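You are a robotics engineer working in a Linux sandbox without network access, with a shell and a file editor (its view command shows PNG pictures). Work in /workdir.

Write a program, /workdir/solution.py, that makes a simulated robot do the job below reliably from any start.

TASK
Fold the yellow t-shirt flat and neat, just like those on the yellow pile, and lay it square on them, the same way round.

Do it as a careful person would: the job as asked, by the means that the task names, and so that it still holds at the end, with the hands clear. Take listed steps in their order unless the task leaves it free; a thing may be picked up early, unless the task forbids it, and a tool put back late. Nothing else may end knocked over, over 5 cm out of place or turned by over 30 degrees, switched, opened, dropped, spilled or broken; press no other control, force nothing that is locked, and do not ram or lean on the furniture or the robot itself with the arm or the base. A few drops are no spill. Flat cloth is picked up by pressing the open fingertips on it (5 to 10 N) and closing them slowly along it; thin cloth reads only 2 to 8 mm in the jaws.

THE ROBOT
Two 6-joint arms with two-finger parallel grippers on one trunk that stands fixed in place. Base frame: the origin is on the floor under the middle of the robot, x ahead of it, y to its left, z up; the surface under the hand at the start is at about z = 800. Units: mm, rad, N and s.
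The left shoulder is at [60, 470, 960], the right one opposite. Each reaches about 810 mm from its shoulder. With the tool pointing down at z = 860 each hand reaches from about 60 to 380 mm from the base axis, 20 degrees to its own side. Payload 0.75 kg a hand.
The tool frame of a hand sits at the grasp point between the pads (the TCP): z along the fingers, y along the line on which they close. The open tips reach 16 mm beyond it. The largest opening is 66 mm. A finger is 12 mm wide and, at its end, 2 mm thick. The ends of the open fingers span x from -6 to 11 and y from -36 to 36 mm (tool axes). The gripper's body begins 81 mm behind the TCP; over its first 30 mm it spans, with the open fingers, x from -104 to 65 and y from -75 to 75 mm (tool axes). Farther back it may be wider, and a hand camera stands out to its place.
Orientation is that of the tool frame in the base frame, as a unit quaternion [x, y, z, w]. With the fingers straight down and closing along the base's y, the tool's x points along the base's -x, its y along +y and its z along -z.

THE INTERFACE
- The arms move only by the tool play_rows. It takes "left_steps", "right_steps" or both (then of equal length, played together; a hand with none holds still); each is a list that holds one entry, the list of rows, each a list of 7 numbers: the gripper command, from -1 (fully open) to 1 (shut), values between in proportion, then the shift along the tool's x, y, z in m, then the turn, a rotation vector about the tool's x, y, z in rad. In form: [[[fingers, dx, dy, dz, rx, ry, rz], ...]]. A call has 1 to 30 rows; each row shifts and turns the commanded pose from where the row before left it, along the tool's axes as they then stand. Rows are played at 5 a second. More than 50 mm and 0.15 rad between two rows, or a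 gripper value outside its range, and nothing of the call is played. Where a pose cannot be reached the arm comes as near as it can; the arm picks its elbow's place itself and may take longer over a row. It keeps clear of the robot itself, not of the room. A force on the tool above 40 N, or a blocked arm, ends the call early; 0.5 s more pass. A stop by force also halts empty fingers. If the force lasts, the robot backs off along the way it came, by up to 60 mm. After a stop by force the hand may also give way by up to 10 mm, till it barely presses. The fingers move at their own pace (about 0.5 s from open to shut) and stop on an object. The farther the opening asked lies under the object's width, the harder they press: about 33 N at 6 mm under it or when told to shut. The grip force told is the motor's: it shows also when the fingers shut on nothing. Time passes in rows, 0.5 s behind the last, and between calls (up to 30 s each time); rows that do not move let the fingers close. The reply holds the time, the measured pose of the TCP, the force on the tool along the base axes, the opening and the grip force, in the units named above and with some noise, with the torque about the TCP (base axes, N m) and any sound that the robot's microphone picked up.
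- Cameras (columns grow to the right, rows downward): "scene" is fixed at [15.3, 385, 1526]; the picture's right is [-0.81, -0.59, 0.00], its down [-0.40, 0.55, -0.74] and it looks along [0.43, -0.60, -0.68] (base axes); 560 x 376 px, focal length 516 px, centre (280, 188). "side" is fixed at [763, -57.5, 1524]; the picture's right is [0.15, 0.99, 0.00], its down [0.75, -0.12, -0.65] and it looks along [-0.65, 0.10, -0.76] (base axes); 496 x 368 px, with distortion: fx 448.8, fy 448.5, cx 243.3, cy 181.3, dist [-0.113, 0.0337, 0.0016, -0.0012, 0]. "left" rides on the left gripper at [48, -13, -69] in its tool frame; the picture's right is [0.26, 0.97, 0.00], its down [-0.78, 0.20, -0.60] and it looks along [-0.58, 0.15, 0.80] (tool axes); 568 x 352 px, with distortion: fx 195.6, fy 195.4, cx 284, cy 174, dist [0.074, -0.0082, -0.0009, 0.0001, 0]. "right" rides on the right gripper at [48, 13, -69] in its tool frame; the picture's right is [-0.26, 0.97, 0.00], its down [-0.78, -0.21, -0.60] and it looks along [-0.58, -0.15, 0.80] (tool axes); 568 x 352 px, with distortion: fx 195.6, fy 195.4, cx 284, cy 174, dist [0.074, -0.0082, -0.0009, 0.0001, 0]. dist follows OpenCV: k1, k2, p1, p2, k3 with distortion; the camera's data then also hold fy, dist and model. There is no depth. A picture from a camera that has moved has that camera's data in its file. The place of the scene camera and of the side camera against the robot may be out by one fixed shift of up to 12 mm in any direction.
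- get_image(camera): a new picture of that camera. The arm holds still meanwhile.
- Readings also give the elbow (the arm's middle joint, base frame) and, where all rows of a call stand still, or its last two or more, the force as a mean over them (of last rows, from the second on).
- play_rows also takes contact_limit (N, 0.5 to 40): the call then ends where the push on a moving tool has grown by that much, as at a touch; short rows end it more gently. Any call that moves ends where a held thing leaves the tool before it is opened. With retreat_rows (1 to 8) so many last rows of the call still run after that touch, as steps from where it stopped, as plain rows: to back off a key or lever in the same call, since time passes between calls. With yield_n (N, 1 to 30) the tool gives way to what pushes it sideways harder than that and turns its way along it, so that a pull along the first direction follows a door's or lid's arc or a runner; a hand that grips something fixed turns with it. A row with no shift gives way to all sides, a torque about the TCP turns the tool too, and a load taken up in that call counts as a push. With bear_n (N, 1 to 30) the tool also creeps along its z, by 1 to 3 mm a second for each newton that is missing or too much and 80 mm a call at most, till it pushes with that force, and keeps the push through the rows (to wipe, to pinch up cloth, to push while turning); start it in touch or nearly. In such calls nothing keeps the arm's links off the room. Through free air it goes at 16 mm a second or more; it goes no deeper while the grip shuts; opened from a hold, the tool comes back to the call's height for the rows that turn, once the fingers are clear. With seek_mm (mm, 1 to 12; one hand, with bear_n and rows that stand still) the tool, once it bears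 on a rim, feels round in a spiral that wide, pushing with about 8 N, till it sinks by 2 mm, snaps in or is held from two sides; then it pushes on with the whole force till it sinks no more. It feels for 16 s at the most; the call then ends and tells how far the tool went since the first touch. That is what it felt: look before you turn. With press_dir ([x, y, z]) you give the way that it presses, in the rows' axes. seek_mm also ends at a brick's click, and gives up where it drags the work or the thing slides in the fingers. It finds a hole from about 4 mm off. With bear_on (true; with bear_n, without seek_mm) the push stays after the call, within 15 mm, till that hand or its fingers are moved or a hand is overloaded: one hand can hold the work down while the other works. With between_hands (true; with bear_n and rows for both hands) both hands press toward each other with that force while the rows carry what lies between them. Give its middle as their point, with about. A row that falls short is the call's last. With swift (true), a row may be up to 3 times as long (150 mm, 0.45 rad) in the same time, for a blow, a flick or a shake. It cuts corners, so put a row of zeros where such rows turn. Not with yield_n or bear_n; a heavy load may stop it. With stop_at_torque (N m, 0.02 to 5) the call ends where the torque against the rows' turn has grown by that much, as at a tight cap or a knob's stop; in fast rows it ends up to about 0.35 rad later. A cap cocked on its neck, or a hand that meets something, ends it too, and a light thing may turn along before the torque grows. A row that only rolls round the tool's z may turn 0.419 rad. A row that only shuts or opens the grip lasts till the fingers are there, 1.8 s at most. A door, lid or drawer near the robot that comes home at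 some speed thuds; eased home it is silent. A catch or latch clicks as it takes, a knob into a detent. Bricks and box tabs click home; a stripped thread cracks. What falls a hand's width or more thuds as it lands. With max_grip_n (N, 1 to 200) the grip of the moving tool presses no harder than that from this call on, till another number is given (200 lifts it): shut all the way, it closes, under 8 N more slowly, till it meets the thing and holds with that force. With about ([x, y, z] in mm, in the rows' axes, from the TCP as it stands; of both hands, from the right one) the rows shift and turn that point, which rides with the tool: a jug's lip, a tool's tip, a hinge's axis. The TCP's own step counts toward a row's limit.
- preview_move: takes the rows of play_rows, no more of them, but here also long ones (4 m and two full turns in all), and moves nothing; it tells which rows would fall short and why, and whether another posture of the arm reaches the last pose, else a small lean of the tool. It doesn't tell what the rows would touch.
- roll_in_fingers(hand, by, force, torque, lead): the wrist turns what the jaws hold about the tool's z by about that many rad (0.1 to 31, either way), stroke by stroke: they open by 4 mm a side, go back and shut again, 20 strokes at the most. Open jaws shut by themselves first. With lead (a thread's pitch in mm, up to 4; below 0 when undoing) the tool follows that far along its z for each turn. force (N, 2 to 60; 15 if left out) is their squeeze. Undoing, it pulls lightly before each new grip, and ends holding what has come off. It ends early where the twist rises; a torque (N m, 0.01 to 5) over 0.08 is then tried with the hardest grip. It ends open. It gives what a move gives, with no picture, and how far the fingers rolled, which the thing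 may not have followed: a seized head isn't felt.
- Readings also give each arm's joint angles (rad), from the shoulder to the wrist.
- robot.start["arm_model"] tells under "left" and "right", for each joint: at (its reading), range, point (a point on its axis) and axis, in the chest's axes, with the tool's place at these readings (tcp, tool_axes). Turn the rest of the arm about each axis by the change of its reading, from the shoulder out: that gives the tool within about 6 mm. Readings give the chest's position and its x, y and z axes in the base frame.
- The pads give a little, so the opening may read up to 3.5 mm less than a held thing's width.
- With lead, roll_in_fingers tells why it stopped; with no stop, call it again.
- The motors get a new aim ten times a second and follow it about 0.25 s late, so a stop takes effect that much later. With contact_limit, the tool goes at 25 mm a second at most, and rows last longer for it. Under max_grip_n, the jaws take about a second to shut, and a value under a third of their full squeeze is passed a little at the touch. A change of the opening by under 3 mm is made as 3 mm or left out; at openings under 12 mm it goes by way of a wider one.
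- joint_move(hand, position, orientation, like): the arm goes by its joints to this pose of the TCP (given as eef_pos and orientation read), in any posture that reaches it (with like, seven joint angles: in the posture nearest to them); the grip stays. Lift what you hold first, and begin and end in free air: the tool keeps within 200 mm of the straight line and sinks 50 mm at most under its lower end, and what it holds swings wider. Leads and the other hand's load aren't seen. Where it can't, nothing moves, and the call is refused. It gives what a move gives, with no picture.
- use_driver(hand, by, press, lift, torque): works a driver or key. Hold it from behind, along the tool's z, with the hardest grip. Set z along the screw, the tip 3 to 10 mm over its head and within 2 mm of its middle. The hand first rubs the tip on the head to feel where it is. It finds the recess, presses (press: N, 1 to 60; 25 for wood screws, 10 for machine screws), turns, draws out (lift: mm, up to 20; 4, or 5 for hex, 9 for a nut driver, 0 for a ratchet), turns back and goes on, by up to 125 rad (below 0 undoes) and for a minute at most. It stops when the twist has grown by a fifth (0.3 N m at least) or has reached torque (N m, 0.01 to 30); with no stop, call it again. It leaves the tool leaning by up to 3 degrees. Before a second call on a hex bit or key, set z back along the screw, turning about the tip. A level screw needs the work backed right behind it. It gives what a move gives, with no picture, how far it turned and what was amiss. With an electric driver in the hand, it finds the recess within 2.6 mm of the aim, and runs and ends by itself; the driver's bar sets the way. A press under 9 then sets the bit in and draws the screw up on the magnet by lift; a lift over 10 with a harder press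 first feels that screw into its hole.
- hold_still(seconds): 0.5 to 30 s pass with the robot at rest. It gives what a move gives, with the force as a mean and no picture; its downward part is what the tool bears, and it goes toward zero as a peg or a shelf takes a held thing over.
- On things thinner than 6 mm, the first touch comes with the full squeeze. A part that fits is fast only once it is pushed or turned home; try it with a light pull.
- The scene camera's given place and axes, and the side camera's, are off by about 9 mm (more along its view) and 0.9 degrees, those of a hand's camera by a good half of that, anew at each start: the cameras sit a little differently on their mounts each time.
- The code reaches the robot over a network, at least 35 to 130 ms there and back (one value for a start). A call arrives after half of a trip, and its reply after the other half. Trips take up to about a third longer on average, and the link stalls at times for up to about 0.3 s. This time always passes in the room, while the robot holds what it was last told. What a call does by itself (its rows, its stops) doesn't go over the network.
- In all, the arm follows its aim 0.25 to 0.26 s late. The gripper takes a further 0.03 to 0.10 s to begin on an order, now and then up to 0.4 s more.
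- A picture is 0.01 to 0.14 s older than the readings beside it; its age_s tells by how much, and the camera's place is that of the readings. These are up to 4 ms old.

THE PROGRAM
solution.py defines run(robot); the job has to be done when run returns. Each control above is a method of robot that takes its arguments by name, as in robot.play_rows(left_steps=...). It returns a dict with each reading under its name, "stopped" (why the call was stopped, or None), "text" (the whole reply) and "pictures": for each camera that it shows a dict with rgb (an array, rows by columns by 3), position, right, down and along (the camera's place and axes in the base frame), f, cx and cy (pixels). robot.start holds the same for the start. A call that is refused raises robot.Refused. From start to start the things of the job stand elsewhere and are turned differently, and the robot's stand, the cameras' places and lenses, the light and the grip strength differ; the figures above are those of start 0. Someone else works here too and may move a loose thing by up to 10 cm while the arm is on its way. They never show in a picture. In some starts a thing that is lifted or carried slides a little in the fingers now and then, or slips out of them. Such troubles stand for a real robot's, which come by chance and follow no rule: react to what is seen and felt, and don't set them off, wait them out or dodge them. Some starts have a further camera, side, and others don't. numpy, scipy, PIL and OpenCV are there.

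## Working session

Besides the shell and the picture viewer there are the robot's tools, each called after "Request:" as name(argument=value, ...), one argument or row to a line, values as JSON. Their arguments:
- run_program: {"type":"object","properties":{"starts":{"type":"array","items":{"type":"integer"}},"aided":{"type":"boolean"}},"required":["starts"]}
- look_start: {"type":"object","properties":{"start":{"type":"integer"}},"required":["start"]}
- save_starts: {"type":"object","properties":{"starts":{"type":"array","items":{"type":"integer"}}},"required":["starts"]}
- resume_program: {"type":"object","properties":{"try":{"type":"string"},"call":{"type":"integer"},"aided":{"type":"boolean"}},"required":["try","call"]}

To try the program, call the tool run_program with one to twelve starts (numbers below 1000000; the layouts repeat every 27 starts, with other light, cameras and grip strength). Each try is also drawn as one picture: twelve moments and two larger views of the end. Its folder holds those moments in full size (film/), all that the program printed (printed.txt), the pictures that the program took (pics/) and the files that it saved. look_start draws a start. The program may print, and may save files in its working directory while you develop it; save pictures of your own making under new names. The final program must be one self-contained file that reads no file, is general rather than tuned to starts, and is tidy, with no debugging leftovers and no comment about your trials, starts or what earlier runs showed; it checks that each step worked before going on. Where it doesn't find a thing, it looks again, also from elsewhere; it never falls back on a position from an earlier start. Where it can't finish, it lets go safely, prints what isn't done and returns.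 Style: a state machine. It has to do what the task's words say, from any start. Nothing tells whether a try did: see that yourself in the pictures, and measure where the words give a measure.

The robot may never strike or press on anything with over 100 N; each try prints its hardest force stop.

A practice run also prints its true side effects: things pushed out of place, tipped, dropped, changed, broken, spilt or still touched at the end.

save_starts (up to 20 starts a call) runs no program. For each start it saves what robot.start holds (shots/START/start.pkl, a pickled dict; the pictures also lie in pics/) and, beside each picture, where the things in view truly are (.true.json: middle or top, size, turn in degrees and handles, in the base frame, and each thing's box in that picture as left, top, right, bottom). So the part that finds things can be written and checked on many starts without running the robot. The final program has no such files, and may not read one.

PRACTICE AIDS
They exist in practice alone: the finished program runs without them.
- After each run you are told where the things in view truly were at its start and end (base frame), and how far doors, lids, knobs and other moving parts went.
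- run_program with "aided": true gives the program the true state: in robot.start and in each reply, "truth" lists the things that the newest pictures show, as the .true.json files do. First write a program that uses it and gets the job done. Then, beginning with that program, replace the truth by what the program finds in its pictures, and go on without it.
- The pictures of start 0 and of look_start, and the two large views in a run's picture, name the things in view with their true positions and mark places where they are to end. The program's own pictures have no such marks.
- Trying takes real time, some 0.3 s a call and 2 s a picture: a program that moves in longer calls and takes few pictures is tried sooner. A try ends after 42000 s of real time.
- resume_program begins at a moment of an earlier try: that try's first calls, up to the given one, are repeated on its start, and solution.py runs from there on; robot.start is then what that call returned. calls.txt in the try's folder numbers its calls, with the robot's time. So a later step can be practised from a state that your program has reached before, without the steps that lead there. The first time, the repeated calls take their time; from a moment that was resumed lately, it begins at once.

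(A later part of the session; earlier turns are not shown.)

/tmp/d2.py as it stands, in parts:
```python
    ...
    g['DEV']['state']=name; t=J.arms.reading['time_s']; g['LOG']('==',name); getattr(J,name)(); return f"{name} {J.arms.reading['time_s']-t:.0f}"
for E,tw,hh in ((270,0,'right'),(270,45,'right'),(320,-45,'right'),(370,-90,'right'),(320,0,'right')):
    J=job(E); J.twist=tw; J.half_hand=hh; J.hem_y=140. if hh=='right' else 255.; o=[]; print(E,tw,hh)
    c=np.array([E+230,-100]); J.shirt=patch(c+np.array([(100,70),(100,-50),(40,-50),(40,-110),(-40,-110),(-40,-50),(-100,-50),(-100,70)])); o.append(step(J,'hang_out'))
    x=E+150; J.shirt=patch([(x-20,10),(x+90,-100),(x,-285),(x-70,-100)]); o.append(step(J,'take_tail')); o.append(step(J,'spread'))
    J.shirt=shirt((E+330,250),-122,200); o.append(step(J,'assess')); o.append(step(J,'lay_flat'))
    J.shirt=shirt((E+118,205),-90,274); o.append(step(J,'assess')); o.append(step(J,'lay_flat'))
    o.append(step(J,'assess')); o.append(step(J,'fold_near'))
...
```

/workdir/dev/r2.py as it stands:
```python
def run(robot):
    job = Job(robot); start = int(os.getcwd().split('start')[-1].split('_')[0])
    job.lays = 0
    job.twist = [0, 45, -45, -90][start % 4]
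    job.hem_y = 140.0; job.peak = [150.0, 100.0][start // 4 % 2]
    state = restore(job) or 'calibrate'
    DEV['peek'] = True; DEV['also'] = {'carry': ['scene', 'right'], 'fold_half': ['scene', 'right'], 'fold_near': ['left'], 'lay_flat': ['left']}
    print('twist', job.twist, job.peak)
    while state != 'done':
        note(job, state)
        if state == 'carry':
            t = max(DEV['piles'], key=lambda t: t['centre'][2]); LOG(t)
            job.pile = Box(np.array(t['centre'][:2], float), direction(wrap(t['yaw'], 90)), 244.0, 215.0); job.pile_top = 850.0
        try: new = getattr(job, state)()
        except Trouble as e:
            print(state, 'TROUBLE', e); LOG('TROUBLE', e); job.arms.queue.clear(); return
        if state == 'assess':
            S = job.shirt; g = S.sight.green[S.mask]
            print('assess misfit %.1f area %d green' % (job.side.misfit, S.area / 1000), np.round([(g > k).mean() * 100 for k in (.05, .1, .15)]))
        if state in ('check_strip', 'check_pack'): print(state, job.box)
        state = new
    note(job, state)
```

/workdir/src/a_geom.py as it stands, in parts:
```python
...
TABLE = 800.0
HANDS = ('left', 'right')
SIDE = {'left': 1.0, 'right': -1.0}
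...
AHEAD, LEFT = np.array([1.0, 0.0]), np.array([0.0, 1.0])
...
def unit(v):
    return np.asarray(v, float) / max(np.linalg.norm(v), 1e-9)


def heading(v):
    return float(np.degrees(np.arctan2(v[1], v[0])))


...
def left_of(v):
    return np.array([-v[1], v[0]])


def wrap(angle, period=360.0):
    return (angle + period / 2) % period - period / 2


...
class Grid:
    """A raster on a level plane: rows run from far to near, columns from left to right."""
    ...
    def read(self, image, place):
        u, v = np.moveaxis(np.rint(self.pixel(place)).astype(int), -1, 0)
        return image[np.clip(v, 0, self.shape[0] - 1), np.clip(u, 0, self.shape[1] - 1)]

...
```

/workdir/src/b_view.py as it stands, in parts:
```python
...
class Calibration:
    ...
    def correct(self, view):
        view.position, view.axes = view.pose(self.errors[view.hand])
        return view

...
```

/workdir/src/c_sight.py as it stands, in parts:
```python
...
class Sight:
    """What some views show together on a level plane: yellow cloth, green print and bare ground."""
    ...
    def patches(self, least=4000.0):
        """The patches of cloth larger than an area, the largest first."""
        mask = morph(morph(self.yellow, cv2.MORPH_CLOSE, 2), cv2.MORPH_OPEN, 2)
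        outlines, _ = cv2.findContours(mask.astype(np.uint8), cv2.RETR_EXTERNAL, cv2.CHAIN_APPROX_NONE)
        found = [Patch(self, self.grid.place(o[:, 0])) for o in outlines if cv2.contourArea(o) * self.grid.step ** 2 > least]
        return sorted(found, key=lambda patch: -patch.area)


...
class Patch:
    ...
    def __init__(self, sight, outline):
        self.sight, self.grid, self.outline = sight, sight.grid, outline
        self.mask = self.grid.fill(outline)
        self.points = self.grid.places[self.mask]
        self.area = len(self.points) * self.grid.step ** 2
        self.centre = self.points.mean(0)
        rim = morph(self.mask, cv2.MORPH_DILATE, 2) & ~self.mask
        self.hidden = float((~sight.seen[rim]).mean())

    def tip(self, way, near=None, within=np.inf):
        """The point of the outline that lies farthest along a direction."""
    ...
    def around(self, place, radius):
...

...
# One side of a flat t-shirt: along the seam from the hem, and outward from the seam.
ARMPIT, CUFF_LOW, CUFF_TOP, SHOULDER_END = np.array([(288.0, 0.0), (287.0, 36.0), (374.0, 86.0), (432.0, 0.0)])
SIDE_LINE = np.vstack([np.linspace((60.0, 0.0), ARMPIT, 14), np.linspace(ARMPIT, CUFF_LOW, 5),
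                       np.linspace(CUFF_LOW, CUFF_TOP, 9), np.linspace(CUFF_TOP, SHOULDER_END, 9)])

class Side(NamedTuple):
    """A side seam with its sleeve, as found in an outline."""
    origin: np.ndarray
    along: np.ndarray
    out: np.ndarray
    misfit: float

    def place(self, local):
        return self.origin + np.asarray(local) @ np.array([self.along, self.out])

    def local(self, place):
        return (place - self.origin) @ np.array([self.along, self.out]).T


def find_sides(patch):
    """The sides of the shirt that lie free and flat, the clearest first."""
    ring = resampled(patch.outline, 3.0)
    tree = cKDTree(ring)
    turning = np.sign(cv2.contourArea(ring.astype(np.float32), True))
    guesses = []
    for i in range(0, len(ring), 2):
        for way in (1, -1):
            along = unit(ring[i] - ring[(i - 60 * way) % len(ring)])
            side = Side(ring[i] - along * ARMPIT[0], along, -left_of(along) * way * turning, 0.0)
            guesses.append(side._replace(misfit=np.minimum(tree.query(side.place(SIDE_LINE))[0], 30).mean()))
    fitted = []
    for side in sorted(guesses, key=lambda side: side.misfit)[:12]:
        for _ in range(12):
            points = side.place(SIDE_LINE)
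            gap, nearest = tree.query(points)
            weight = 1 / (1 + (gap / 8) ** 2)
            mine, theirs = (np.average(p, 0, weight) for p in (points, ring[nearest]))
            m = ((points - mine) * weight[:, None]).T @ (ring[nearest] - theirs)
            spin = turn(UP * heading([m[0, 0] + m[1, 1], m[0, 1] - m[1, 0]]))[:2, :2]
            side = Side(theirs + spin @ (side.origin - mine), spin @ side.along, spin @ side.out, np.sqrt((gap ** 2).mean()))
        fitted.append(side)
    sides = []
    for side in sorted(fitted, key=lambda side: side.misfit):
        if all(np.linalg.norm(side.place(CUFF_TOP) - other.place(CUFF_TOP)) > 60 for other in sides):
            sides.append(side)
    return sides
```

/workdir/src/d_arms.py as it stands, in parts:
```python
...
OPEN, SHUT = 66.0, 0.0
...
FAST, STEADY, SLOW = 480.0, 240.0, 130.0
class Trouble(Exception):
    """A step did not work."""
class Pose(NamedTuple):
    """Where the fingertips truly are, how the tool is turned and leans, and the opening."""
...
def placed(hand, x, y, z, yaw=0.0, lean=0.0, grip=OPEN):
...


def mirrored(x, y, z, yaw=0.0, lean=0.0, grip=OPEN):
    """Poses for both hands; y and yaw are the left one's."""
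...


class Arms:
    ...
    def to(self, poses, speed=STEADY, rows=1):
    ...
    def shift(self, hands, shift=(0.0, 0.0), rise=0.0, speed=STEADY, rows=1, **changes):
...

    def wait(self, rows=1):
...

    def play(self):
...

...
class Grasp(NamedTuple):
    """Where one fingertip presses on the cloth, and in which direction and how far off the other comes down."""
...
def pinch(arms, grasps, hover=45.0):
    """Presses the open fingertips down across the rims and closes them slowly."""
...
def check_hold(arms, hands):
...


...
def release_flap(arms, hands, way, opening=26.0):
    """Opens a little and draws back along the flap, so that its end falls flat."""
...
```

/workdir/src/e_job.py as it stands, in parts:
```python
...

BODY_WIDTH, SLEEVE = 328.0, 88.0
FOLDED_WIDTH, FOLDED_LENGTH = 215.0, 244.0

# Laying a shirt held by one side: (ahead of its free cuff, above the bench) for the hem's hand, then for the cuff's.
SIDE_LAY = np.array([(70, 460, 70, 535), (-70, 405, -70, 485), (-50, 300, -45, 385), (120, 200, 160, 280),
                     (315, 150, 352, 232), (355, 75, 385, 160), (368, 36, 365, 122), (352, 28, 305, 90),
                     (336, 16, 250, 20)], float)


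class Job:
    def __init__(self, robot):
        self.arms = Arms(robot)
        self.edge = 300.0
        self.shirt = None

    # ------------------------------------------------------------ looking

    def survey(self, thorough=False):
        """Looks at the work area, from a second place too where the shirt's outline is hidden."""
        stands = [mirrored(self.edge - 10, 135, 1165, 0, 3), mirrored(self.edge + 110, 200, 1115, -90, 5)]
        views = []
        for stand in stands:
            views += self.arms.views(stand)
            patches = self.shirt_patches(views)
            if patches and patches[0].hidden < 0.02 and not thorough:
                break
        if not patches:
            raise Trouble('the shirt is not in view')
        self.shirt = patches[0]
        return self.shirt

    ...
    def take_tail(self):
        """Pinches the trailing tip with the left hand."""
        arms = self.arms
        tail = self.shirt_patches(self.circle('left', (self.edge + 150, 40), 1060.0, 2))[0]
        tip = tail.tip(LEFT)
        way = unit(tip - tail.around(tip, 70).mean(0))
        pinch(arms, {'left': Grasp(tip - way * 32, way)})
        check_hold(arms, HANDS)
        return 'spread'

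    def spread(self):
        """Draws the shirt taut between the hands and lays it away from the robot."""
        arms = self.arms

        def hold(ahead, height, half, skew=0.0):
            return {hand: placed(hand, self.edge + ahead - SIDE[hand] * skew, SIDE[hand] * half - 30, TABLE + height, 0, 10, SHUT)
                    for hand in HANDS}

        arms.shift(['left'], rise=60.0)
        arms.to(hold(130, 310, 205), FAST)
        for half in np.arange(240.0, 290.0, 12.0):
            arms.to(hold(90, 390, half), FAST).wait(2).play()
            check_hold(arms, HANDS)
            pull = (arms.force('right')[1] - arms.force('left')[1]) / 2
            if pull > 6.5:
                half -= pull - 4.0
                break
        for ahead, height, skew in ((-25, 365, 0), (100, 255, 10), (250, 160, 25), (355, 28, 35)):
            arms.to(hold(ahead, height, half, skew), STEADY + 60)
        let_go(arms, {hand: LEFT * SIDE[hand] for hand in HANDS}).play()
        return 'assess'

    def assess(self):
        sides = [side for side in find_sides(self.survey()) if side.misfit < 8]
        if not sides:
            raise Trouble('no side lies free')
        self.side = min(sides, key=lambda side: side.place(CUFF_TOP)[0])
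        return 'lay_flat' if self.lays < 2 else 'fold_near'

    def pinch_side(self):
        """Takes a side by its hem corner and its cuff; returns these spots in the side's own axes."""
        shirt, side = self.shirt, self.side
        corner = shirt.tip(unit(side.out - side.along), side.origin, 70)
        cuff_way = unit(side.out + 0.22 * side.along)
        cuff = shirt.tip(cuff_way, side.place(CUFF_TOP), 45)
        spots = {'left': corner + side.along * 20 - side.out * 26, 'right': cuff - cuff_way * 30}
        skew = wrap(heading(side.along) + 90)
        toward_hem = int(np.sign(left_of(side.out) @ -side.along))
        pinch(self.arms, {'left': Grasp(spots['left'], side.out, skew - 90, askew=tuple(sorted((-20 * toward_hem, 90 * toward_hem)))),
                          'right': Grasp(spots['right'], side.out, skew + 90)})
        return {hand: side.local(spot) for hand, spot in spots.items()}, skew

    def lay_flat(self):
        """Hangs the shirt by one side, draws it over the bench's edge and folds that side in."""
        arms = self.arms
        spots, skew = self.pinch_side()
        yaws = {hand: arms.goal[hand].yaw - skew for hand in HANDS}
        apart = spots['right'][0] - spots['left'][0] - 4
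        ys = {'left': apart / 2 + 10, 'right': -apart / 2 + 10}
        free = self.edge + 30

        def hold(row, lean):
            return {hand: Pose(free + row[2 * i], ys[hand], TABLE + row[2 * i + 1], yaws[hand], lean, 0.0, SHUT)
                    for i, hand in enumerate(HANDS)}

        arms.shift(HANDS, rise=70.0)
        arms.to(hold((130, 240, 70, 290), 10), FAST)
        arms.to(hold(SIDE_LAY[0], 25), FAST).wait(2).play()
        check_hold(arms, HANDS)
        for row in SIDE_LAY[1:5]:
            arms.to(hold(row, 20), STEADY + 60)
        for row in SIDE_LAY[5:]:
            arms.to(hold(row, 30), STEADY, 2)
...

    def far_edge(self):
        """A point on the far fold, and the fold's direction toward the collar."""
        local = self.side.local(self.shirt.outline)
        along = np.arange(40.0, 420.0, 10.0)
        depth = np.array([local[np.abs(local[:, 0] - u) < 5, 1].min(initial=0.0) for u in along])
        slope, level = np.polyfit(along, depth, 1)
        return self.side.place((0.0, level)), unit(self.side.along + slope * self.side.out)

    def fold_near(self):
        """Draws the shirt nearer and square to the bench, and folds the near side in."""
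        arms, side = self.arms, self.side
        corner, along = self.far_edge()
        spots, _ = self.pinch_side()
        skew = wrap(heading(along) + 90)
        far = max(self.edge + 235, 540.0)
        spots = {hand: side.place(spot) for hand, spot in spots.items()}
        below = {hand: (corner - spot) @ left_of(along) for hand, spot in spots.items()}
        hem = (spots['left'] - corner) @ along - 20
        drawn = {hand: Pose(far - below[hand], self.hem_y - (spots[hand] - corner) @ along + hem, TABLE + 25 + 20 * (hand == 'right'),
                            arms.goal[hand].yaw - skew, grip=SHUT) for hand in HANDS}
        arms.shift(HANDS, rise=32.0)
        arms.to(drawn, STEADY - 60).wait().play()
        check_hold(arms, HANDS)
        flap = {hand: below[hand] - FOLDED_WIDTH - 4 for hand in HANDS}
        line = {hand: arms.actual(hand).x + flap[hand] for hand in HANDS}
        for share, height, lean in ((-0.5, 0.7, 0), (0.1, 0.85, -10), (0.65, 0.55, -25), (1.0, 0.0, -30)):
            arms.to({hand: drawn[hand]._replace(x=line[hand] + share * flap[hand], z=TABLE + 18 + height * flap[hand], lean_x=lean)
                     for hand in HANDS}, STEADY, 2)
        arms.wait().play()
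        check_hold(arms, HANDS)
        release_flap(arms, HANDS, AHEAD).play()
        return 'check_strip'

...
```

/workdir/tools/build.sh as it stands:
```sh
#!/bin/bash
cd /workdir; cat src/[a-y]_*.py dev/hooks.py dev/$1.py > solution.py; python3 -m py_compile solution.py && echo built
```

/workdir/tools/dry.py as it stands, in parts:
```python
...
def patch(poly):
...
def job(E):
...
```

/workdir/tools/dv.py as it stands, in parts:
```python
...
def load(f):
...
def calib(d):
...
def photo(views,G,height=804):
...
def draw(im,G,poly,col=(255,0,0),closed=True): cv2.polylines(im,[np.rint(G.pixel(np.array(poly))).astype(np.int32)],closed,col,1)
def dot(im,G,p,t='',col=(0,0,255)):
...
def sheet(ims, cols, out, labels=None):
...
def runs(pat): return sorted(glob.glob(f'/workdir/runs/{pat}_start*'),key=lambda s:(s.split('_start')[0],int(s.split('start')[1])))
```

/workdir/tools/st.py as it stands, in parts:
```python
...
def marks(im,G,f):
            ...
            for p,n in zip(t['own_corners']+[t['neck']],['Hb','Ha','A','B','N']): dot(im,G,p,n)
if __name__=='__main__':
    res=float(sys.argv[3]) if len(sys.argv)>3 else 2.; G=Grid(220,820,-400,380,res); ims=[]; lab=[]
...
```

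View /workdir/view/a.png

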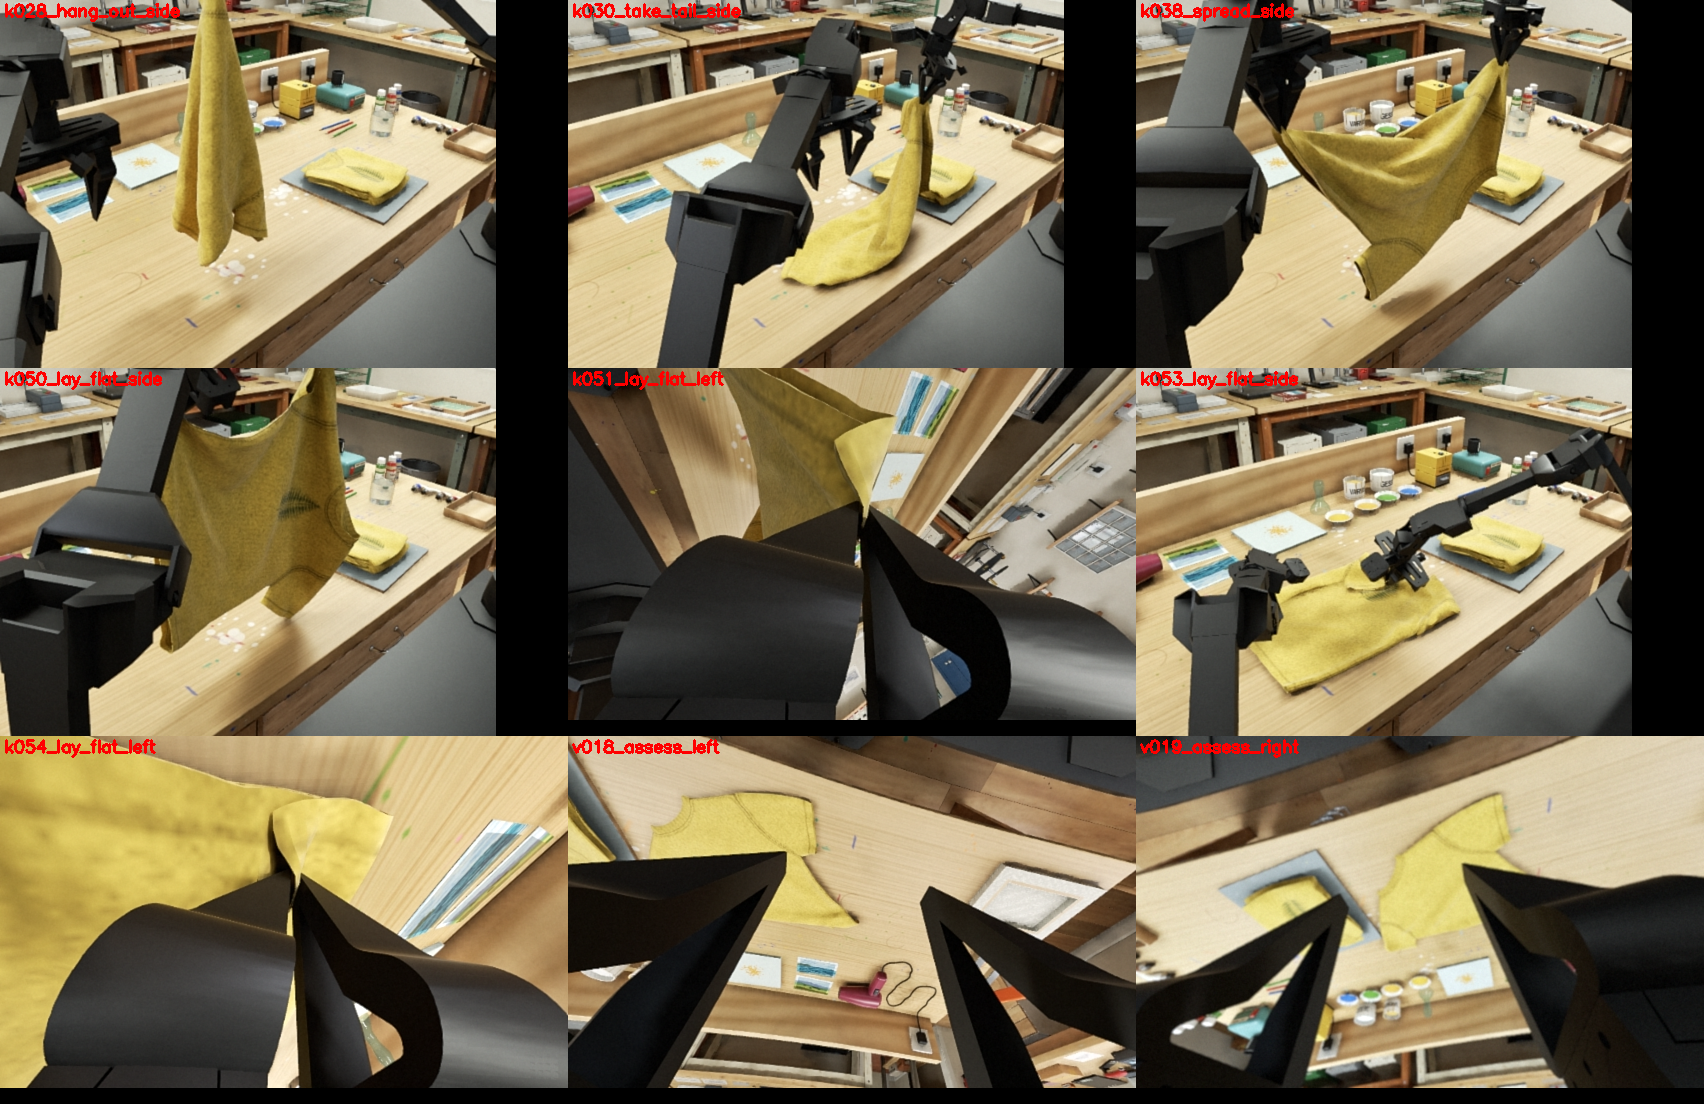

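View /workdir/runs/009_start1/film.png

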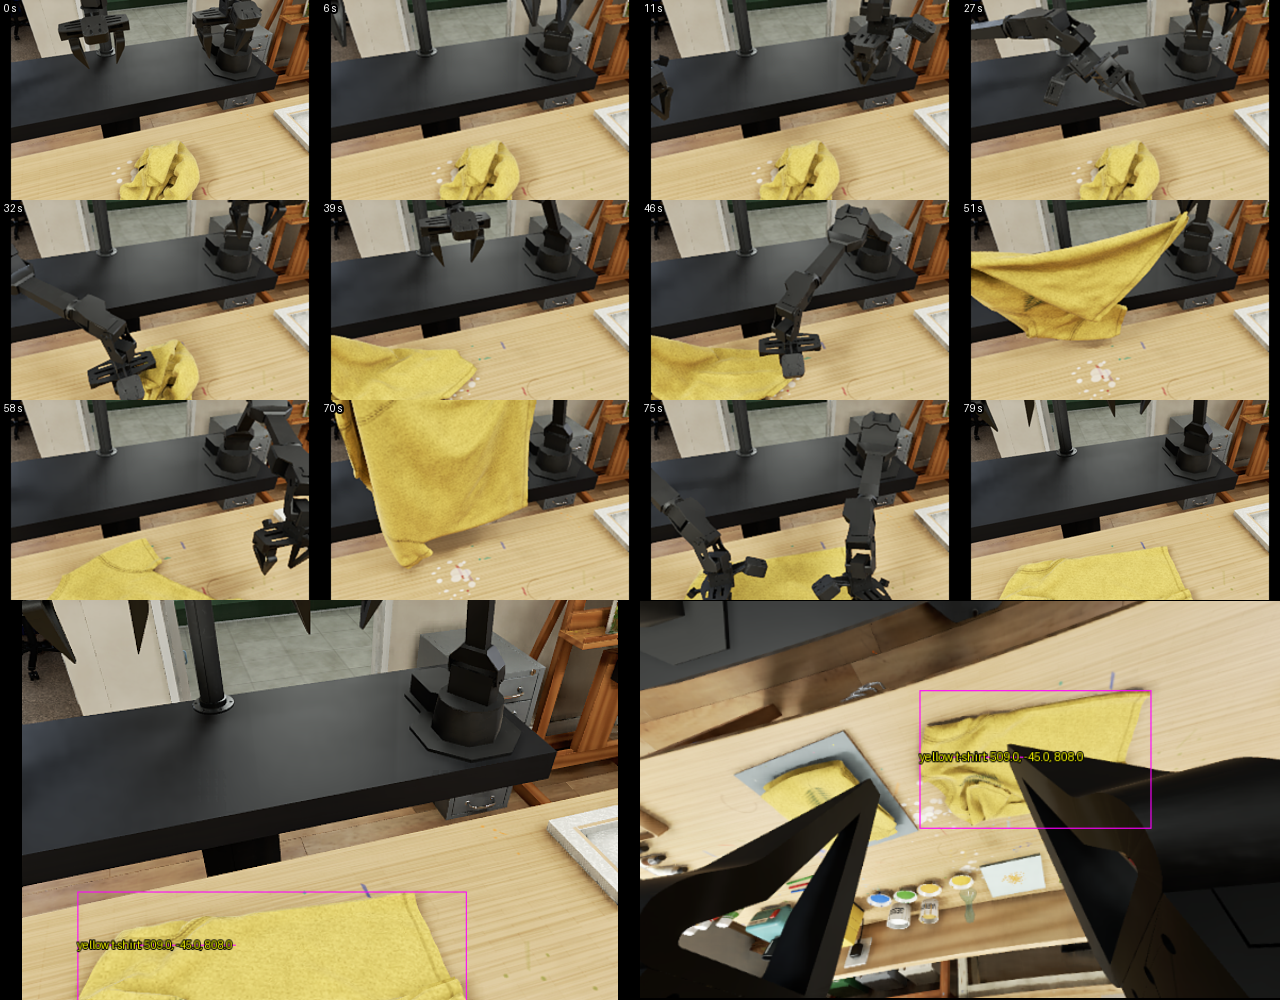

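```bash
cd /workdir && python3 - <<'EOF'
s=open('src/c_sight.py').read()
s=s.replace('''ARMPIT, CUFF_LOW''','''BODY_WIDTH = 332.0
ARMPIT, CUFF_LOW''',1)
s=s.replace('''

class Side(''','''HEM_LINE = np.vstack([np.linspace((180.0, 0.0), (0.0, 0.0), 10), np.linspace((0.0, 0.0), (0.0, -BODY_WIDTH), 17),
                      np.linspace((0.0, -BODY_WIDTH), (180.0, -BODY_WIDTH), 10)])


class Side(''')
s=s.replace('''def find_sides(patch):
    """The sides of the shirt that lie free and flat, the clearest first."""''','''def find_sides(patch, line, anchor):
    """Where a line of the shirt's pattern lies on the outline, the best fit first.

    The anchor is a distance from the hem at which the line has 180 mm of straight seam behind it.
    """''')
s=s.replace("along * ARMPIT[0], along","along * anchor, along").replace("side.place(SIDE_LINE)","side.place(line)")
s=s.replace("[:12]:","[:16]:")
open('src/c_sight.py','w').write(s)

s=open('src/e_job.py').read()
old=s[s.index("BODY_WIDTH, SLEEVE"):s.index("class Job:")]
s=s.replace(old,'''FOLDED_WIDTH, FOLDED_LENGTH = 215.0, 244.0
CORNER_HOLD, CUFF_HOLD = np.array([20.0, -26.0]), CUFF_TOP - (7.0, 29.0)

# Laying a shirt that hangs by one side. Drawing it: how far the hands are short of lying flat, and how high.
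DRAW = ((330, 520), (545, 495), (535, 370), (380, 270), (200, 190), (70, 145))
# Folding that side in: where the hands are from the fold, and how high; first the hem's hand, then the cuff's.
TUCK = (((-6, 75), (31, 135)), ((7, 38), (4, 115)), ((-9, 30), (-56, 85)), ((-25, 20), (-108, 22)))


''')
s=s.replace("if patches and patches[0].hidden < 0.02 and not thorough","if patches and patches[0].hidden < 0.01 and not thorough")
s=s.replace('''        def hold(ahead, height, half, skew=0.0):
            return {hand: placed(hand, self.edge + ahead - SIDE[hand] * skew, SIDE[hand] * half - 30, TABLE + height, 0, 10, SHUT)
                    for hand in HANDS}
''','''        def hold(ahead, height, half):
            return mirrored(self.edge + ahead, half, TABLE + height, 0, 10, SHUT)
''')
s=s.replace('''        for ahead, height, skew in ((-25, 365, 0), (100, 255, 10), (250, 160, 25), (355, 28, 35)):
            arms.to(hold(ahead, height, half, skew), STEADY + 60)''','''        for ahead, height in ((-25, 365), (100, 255), (255, 160), (365, 32)):
            arms.to(hold(ahead, height, half), STEADY + 60)''')
s=s.replace("np.arange(240.0, 290.0, 12.0)","np.arange(246.0, 290.0, 14.0)")
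old=s[s.index("    def assess(self):"):s.index("    def far_edge(self):")]
s=s.replace(old,'''    def assess(self):
        shirt = self.survey()
        sides = [side for side in find_sides(shirt, SIDE_LINE, ARMPIT[0]) if side.misfit < 8]
        if sides:
            self.side = min(sides, key=lambda side: side.place(CUFF_TOP)[0])
            return 'fold_near' if self.lays and self.face_down() else 'lay_flat'
        for side in find_sides(shirt, HEM_LINE, 180.0):
            if side.misfit < 12 and side.out[1] < 0:
                self.side = side
                return 'lay_flat'
        raise Trouble('no side lies free')

    def pinch_side(self):
        """Takes a side by its hem corner and its cuff; returns these spots, and the side's turn from lying across."""
        shirt, side = self.shirt, self.side
        corner = shirt.tip(unit(side.out - side.along), side.origin, 70)
        cuff = shirt.tip(unit(side.out + 0.22 * side.along), side.place(CUFF_TOP - (30, 0)), 100)
        way = unit(cuff - shirt.around(cuff, 50).mean(0))
        spots = {'left': corner + side.place(CORNER_HOLD) - side.origin, 'right': cuff - way * 30}
        skew = wrap(heading(side.along) + 90)
        toward_hem = int(np.sign(left_of(side.out) @ -side.along))
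        pinch(self.arms, {'left': Grasp(spots['left'], side.out, skew - 90, askew=tuple(sorted((-20 * toward_hem, 90 * toward_hem)))),
                          'right': Grasp(spots['right'], way, skew + (90 if skew < 45 else -90))})
        return spots, skew

    def lay_flat(self):
        """Hangs the shirt by one side, draws it over the bench's edge and folds that side in."""
        arms = self.arms
        _, skew = self.pinch_side()
        yaws = {hand: arms.goal[hand].yaw - skew for hand in HANDS}
        seam = np.array([self.edge + 30 + CUFF_TOP[1] + BODY_WIDTH, 235.0])
        flat = {'left': seam + CORNER_HOLD[::-1] * (1, -1), 'right': seam + CUFF_HOLD[::-1] * (1, -1) - LEFT * self.extra}
        ahead = left_of(unit(flat['right'] - flat['left']))
        fold = seam[0] - (BODY_WIDTH - FOLDED_WIDTH) / 2

        def hold(places, heights, lean):
            return {hand: Pose(*place, TABLE + height, yaws[hand], lean, 0.0, SHUT) for hand, place, height in zip(HANDS, places, heights)}

        def drawn(short, height):
            return hold([flat[hand] - ahead * short for hand in HANDS], (height + self.tilt * (height > 300), height), 20)

        arms.shift(HANDS, rise=70.0)
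        arms.to(drawn(290, 290), FAST)
        arms.to(drawn(*DRAW[0]), FAST).wait(2).play()
        check_hold(arms, HANDS)
        for row in DRAW[1:]:
            arms.to(drawn(*row), STEADY + 60)
        for row in TUCK:
            arms.to(hold([(fold + x, flat[hand][1]) for hand, (x, _) in zip(HANDS, row)], [h for _, h in row], 30), STEADY, 2)
        arms.wait().play()
        check_hold(arms, HANDS)
        release_flap(arms, HANDS, -AHEAD).play()
        self.lays += 1
        return 'assess'

''')
s=s.replace("        spots = {hand: side.place(spot) for hand, spot in spots.items()}\n","").replace("arms, side = self.arms, self.side\n        corner, along","arms = self.arms\n        corner, along")
open('src/e_job.py','w').write(s)
s=open('src/c_sight.py').read()
s=s.replace("self.hidden = float((~sight.seen[rim]).mean())","self.hidden = max(float((~sight.seen[part]).mean()) for part in (rim, self.mask))")
open('src/c_sight.py','w').write(s)

s=open('dev/r2.py').read()
s=s.replace("job.twist = [0, 45, -45, -90][start % 4]","job.twist = [50, 75][start % 2]; job.tilt = [0, 30][start // 2 % 2]; job.extra = 0")
s=s.replace("job.twist, job.peak)","job.twist, job.tilt, job.peak)")
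s=s.replace("def run(robot):","""def face_down(job):
    t = [t for t in job.arms.reading['truth'] if t['name'] == 'yellow t-shirt'][0]
    d = np.linalg.norm(np.array(t['own_corners'])[2:, :2] - job.side.place(CUFF_TOP), axis=1)
    return d[1] < d[0]
Job.face_down = face_down
def run(robot):""")
s=s.replace("    while state != 'done':\n","    while state != 'done' and job.lays < 4:\n")
s=s.replace("print('assess misfit","print(new, 'assess misfit")
open('dev/r2.py','w').write(s)
EOF
cat > /tmp/t2.py <<'EOF'
exec(open('/workdir/tools/st.py').read().split("if __name__")[0])
G=Grid(220,820,-400,380,2.0); ims=[]
for d in runs('009'):
    F=sorted(glob.glob(d+'/v*assess*'))[:2]
    C=calib(d); V=[C.correct(load(f)) for f in F]
    P=Sight(V,G,803).patches()
    S=find_sides(P[0],SIDE_LINE,288); H=find_sides(P[0],HEM_LINE,180); print(d[-8:],np.round([s.misfit for s in S],1),np.round([s.misfit for s in H],1),[s.out.round(1) for s in H[:2]])
    im=photo(V,G); side=S[0] if S[0].misfit<8 else ([s for s in H if s.out[1]<0]+H)[0]; draw(im,G,side.place(SIDE_LINE if side is S[0] else HEM_LINE),closed=False); shirt=P[0]
    corner = shirt.tip(unit(side.out - side.along), side.origin, 70)
    cuff = shirt.tip(unit(side.out + 0.22 * side.along), side.place(CUFF_TOP - (30, 0)), 100); way = unit(cuff - shirt.around(cuff, 50).mean(0))
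    dot(im,G,corner + side.place(CORNER_HOLD) - side.origin); dot(im,G,cuff-way*30); dot(im,G,cuff+way*20); marks(im,G,F[-1]); ims.append(im)
sheet(ims,4,'/workdir/view/a.png')
EOF
export OMP_NUM_THREADS=1; python3 /tmp/t2.py
python3 - <<'EOF'
s=open('/tmp/d2.py').read()
s=s.replace("J.twist=tw;","J.twist=tw; J.tilt=30; J.extra=0; J.face_down=lambda: J.lays>=2;").replace("(270,0,'right'),(270,45,'right'),(320,-45,'right'),(370,-90,'right'),(320,0,'right')","(270,50,'k'),(270,75,'t'),(320,50,'t'),(320,75,'k')")
s=s.replace("J.shirt=shirt((E+330,250),-122,200);","J.shirt=shirt((E+360,245),-132,200) if hh=='k' else patch([(E+45,-166),(E+290,-166),(E+300,-240),(E+375,-240),(E+375,240),(E+300,240),(E+290,166),(E+45,166)]);")
s=s.replace("(E+118,205)","(E+118,235)")
open('/tmp/d2.py','w').write(s)
EOF
tools/build.sh r2; python3 tools/dry.py /tmp/d2.py
```

```text
9_start0 [13.  14.8] [ 5.7  5.7  9.1 10.2] [array([ 0., -1.]), array([-0.,  1.])]
9_start1 [ 5.4 14. ] [15.4 15.6] [array([-1. , -0.2]), array([1. , 0.2])]
9_start2 [12.5 14.4] [7.3 7.4 9.2 9.7] [array([ 0.2, -1. ]), array([-0.2,  1. ])]
9_start4 [12.5 15.9] [ 6.6  6.7  9.7 10.  10.4] [array([ 0.3, -1. ]), array([-0.3,  1. ])]
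9_start5 [14.3 15. ] [6.7 6.9 8.2 8.4 8.5 8.9] [array([-0.2,  1. ]), array([ 0.2, -1. ])]
9_start7 [12.9 14.3] [ 6.6  6.6 10.5 11.5] [array([ 0., -1.]), array([-0.,  1.])]
_start11 [11.  11.3 62.6 66.3] [24.4 27.  46.4 53.5 62.5 74.4] [array([-0.4,  0.9]), array([ 0.3, -1. ])]
_start18 [12.2 15.4] [ 7.   7.8 10.3 10.9] [array([-0.,  1.]), array([ 1., -0.])]
built
270 50 kTraceback (most recent call last):
  File "/workdir/tools/dry.py", line 34, in <module>
    exec(open(sys.argv[1] if os.path.isabs(sys.argv[1]) else '/workdir/'+sys.argv[1]).read())
    ~~~~^^^^^^^^^^^^^^^^^^^^^^^^^^^^^^^^^^^^^^^^^^^^^^^^^^^^^^^^^^^^^^^^^^^^^^^^^^^^^^^^^^^^^
  File "<string>", line 15, in <module>
  File "<string>", line 7, in step
  File "<string>", line 906, in fold_half
  File "<string>", line 653, in pinch
  File "<string>", line 648, in pinch_pose
Trouble: the right hand cannot reach the cloth
```

View /workdir/view/a.png

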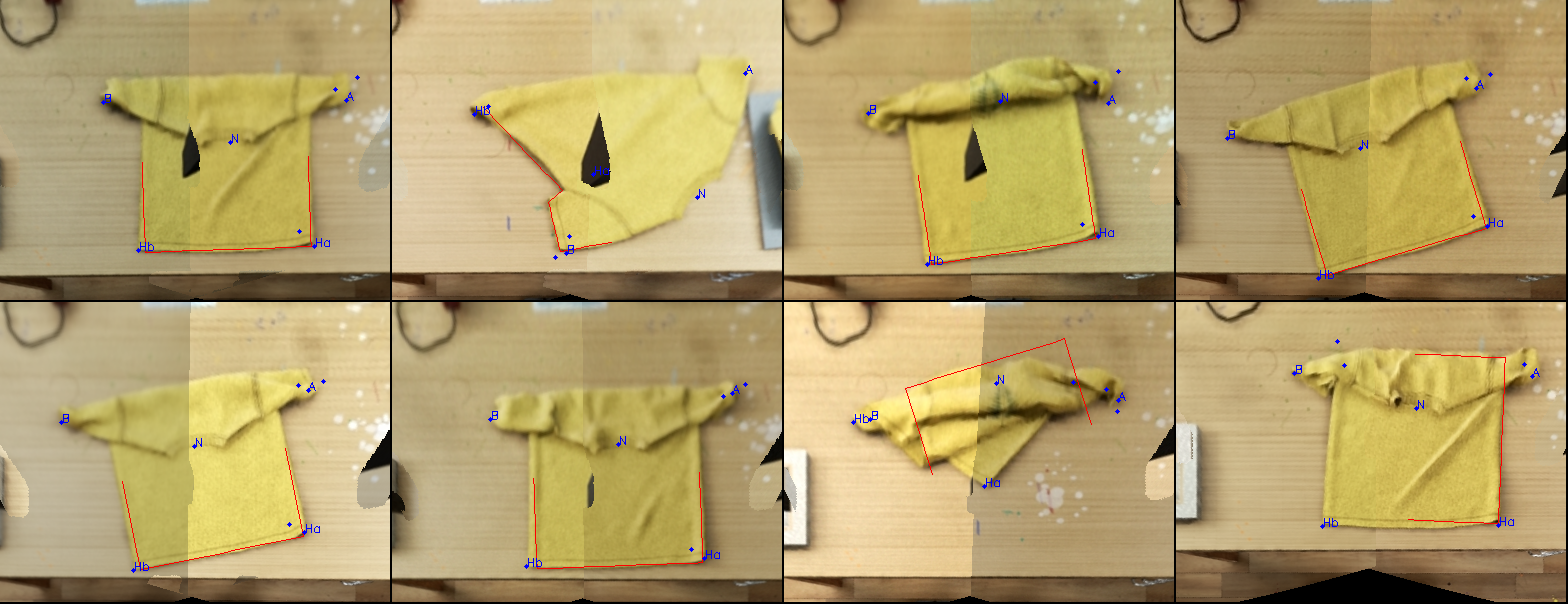

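```bash
cd /workdir && python3 - <<'EOF'
s=open('src/c_sight.py').read()
s=s.replace("BODY_WIDTH = 332.0","BODY_WIDTH = 348.0")
s=s.replace('''

def find_sides''','''
    def opposite(self):
        return self._replace(origin=self.place((0.0, -BODY_WIDTH)), out=-self.out)


def find_sides''')
open('src/c_sight.py','w').write(s)
s=open('src/e_job.py').read()
old=s[s.index("        for side in find_sides(shirt, HEM_LINE"):s.index("        raise Trouble('no side lies free')")]
s=s.replace(old,'''        side = find_sides(shirt, HEM_LINE, 180.0)[0]
        if side.misfit < 9:
            self.side = side if side.out[1] < 0 else side.opposite()
            return 'lay_flat'
''')
s=s.replace("seam = np.array([self.edge + 30 + CUFF_TOP[1]","seam = np.array([self.edge + 25 + CUFF_TOP[1]")
s=s.replace("TUCK = (((-6, 75), (31, 135)), ((7, 38), (4, 115)), ((-9, 30), (-56, 85)), ((-25, 20), (-108, 22)))","TUCK = (((3, 80), (38, 138)), ((8, 46), (5, 122)), ((-14, 36), (-60, 90)), ((-34, 22), (-116, 24)))")
open('src/e_job.py','w').write(s)
EOF
sed -i "s/J.hem_y=140. if hh=='right' else 255./J.hem_y=140./; s/0,328/0,348/; s/-90,274/-90,282/; s/166/174/g" /tmp/d2.py
export OMP_NUM_THREADS=1; python3 /tmp/t2.py; tools/build.sh r2; python3 tools/dry.py /tmp/d2.py; grep -A16 "== lay_flat" /tmp/dry/log.txt | sed -n '70,88p'
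```

```text
9_start0 [13.  14.8] [4.2 4.2 7.3 8.2 8.4] [array([ 0., -1.]), array([-0.,  1.])]
9_start1 [ 5.4 14. ] [15.2 15.2 19.4] [array([-1. , -0.2]), array([1. , 0.2])]
9_start2 [12.5 14.4] [ 3.9  3.9  6.3  7.1 10.2] [array([ 0.2, -1. ]), array([-0.2,  1. ])]
9_start4 [12.5 15.9] [2.9 2.9 6.4 6.9] [array([ 0.3, -1. ]), array([-0.3,  1. ])]
9_start5 [14.3 15. ] [2.7 2.7 6.8 7.5 8. ] [array([ 0.2, -1. ]), array([-0.2,  1. ])]
9_start7 [12.9 14.3] [2.9 2.9 6.3 8.1 8.6] [array([ 0., -1.]), array([-0.,  1.])]
_start11 [11.  11.3 62.6 66.3] [24.2 25.  53.  53.3 70.8 82.8] [array([ 0.3, -1. ]), array([-0.4,  0.9])]
_start18 [12.2 15.4] [4.3 4.3 6.7 7.4] [array([-0., -1.]), array([-0.,  1.])]
built
270 50 k
   !! jump right [ 368. -685.  957.] [-0.  -0.2 -0.1  1.7  0.5 -1.7] carry
['hang_out 14', 'take_tail 10', 'spread 7', 'assess 2', 'lay_flat 16', 'assess 2', 'lay_flat 15', 'assess 2', 'fold_near 11', 'check_strip 4', 'fold_half 11', 'check_pack 7', 'find_pile 7', 'carry 16', 'inspect 7'] 129.4
270 75 t
   !! jump right [ 368. -685.  957.] [-0.  -0.2 -0.1  1.7  0.5 -1.7] carry
['hang_out 14', 'take_tail 10', 'spread 7', 'assess 2', 'lay_flat 15', 'assess 2', 'lay_flat 15', 'assess 2', 'fold_near 11', 'check_strip 4', 'fold_half 11', 'check_pack 7', 'find_pile 7', 'carry 16', 'inspect 7'] 129.6
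320 50 t
   !! jump right [ 368. -685.  957.] [-0.  -0.2 -0.1  1.7  0.5 -1.7] carry
['hang_out 14', 'take_tail 10', 'spread 7', 'assess 2', 'lay_flat 15', 'assess 3', 'lay_flat 15', 'assess 2', 'fold_near 11', 'check_strip 4', 'fold_half 11', 'check_pack 7', 'find_pile 7', 'carry 16', 'inspect 7'] 130.6
320 75 k
   !! low body left [662. 227. 805.] 810 lay_flat
   !! low body left [662. 227. 805.] 810 lay_flat
   !! low body left [663. 225. 805.] 809 lay_flat
   !! low body left [663. 224. 805.] 808 lay_flat
   !! low body left [664. 222. 805.] 807 lay_flat
   !! low body left [665. 220. 805.] 806 lay_flat
   !! low body left [666. 219. 805.] 805 lay_flat
   !! low body left [666. 219. 805.] 805 lay_flat
   !! jump right [ 368. -685.  957.] [-0.  -0.2 -0.1  1.7  0.5 -1.7] carry
['hang_out 15', 'take_tail 10', 'spread 7', 'assess 2', 'lay_flat 16', 'assess 2', 'lay_flat 15', 'assess 2', 'fold_near 11', 'check_strip 4', 'fold_half 11', 'check_pack 7', 'find_pile 7', 'carry 16', 'inspect 7'] 131.4
      r [483, -132, 906, 103, 30, 0] err=[-0.  0.  0.] F=[0. 7. 0.] open=26.0 [''] 
== assess
--
== lay_flat
  #116 rows=6 t=34.8 dt=1.8 wall=2
      l [371, -165, 849, -40, 30, -25] err=[-0.  0.  0.] F=[ 0. -7.  0.] open=50.0
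      r [682, -235, 847, 37, 17, 13] err=[-0. -0.  0.] F=[0. 7. 0.] open=50.0 [''] 
  #117 rows=10 t=37.4 dt=2.6 wall=2
      l [376, -153, 793, -40, 30, -25] err=[-0.  0.  0.] F=[ 0. -7.  0.] open=4.5
      r [671, -229, 791, 37, 17, 13] err=[-0. -0.  0.] F=[0. 7. 0.] open=4.5 [''] 
  #118 rows=13 t=40.6 dt=3.2 wall=2
      l [432, 138, 1350, -130, 51, -28] err=[-0.  0. -0.] F=[ 0. -7.  0.] open=4.5
      r [515, -209, 1320, -53, 51, 18] err=[-0. -0. -0.] F=[0. 7. 0.] open=4.5 [''] 
  #119 rows=28 t=46.8 dt=6.2 wall=2
      l [678, 215, 822, -130, 30, 0] err=[-0.  0. -0.] F=[ 0. -7.  0.] open=4.5
      r [596, -132, 824, -53, 30, 0] err=[ 0.  0. -0.] F=[0. 7. 0.] open=4.5 [''] 
  #120 rows=5 t=48.4 dt=1.6 wall=2
      l [615, 215, 904, -130, 30, 0] err=[-0.  0. -0.] F=[ 0. -7.  0.] open=26.0
      r [533, -132, 906, -53, 30, 0] err=[ 0.  0. -0.] F=[0. 7. 0.] open=26.0 [''] 
```

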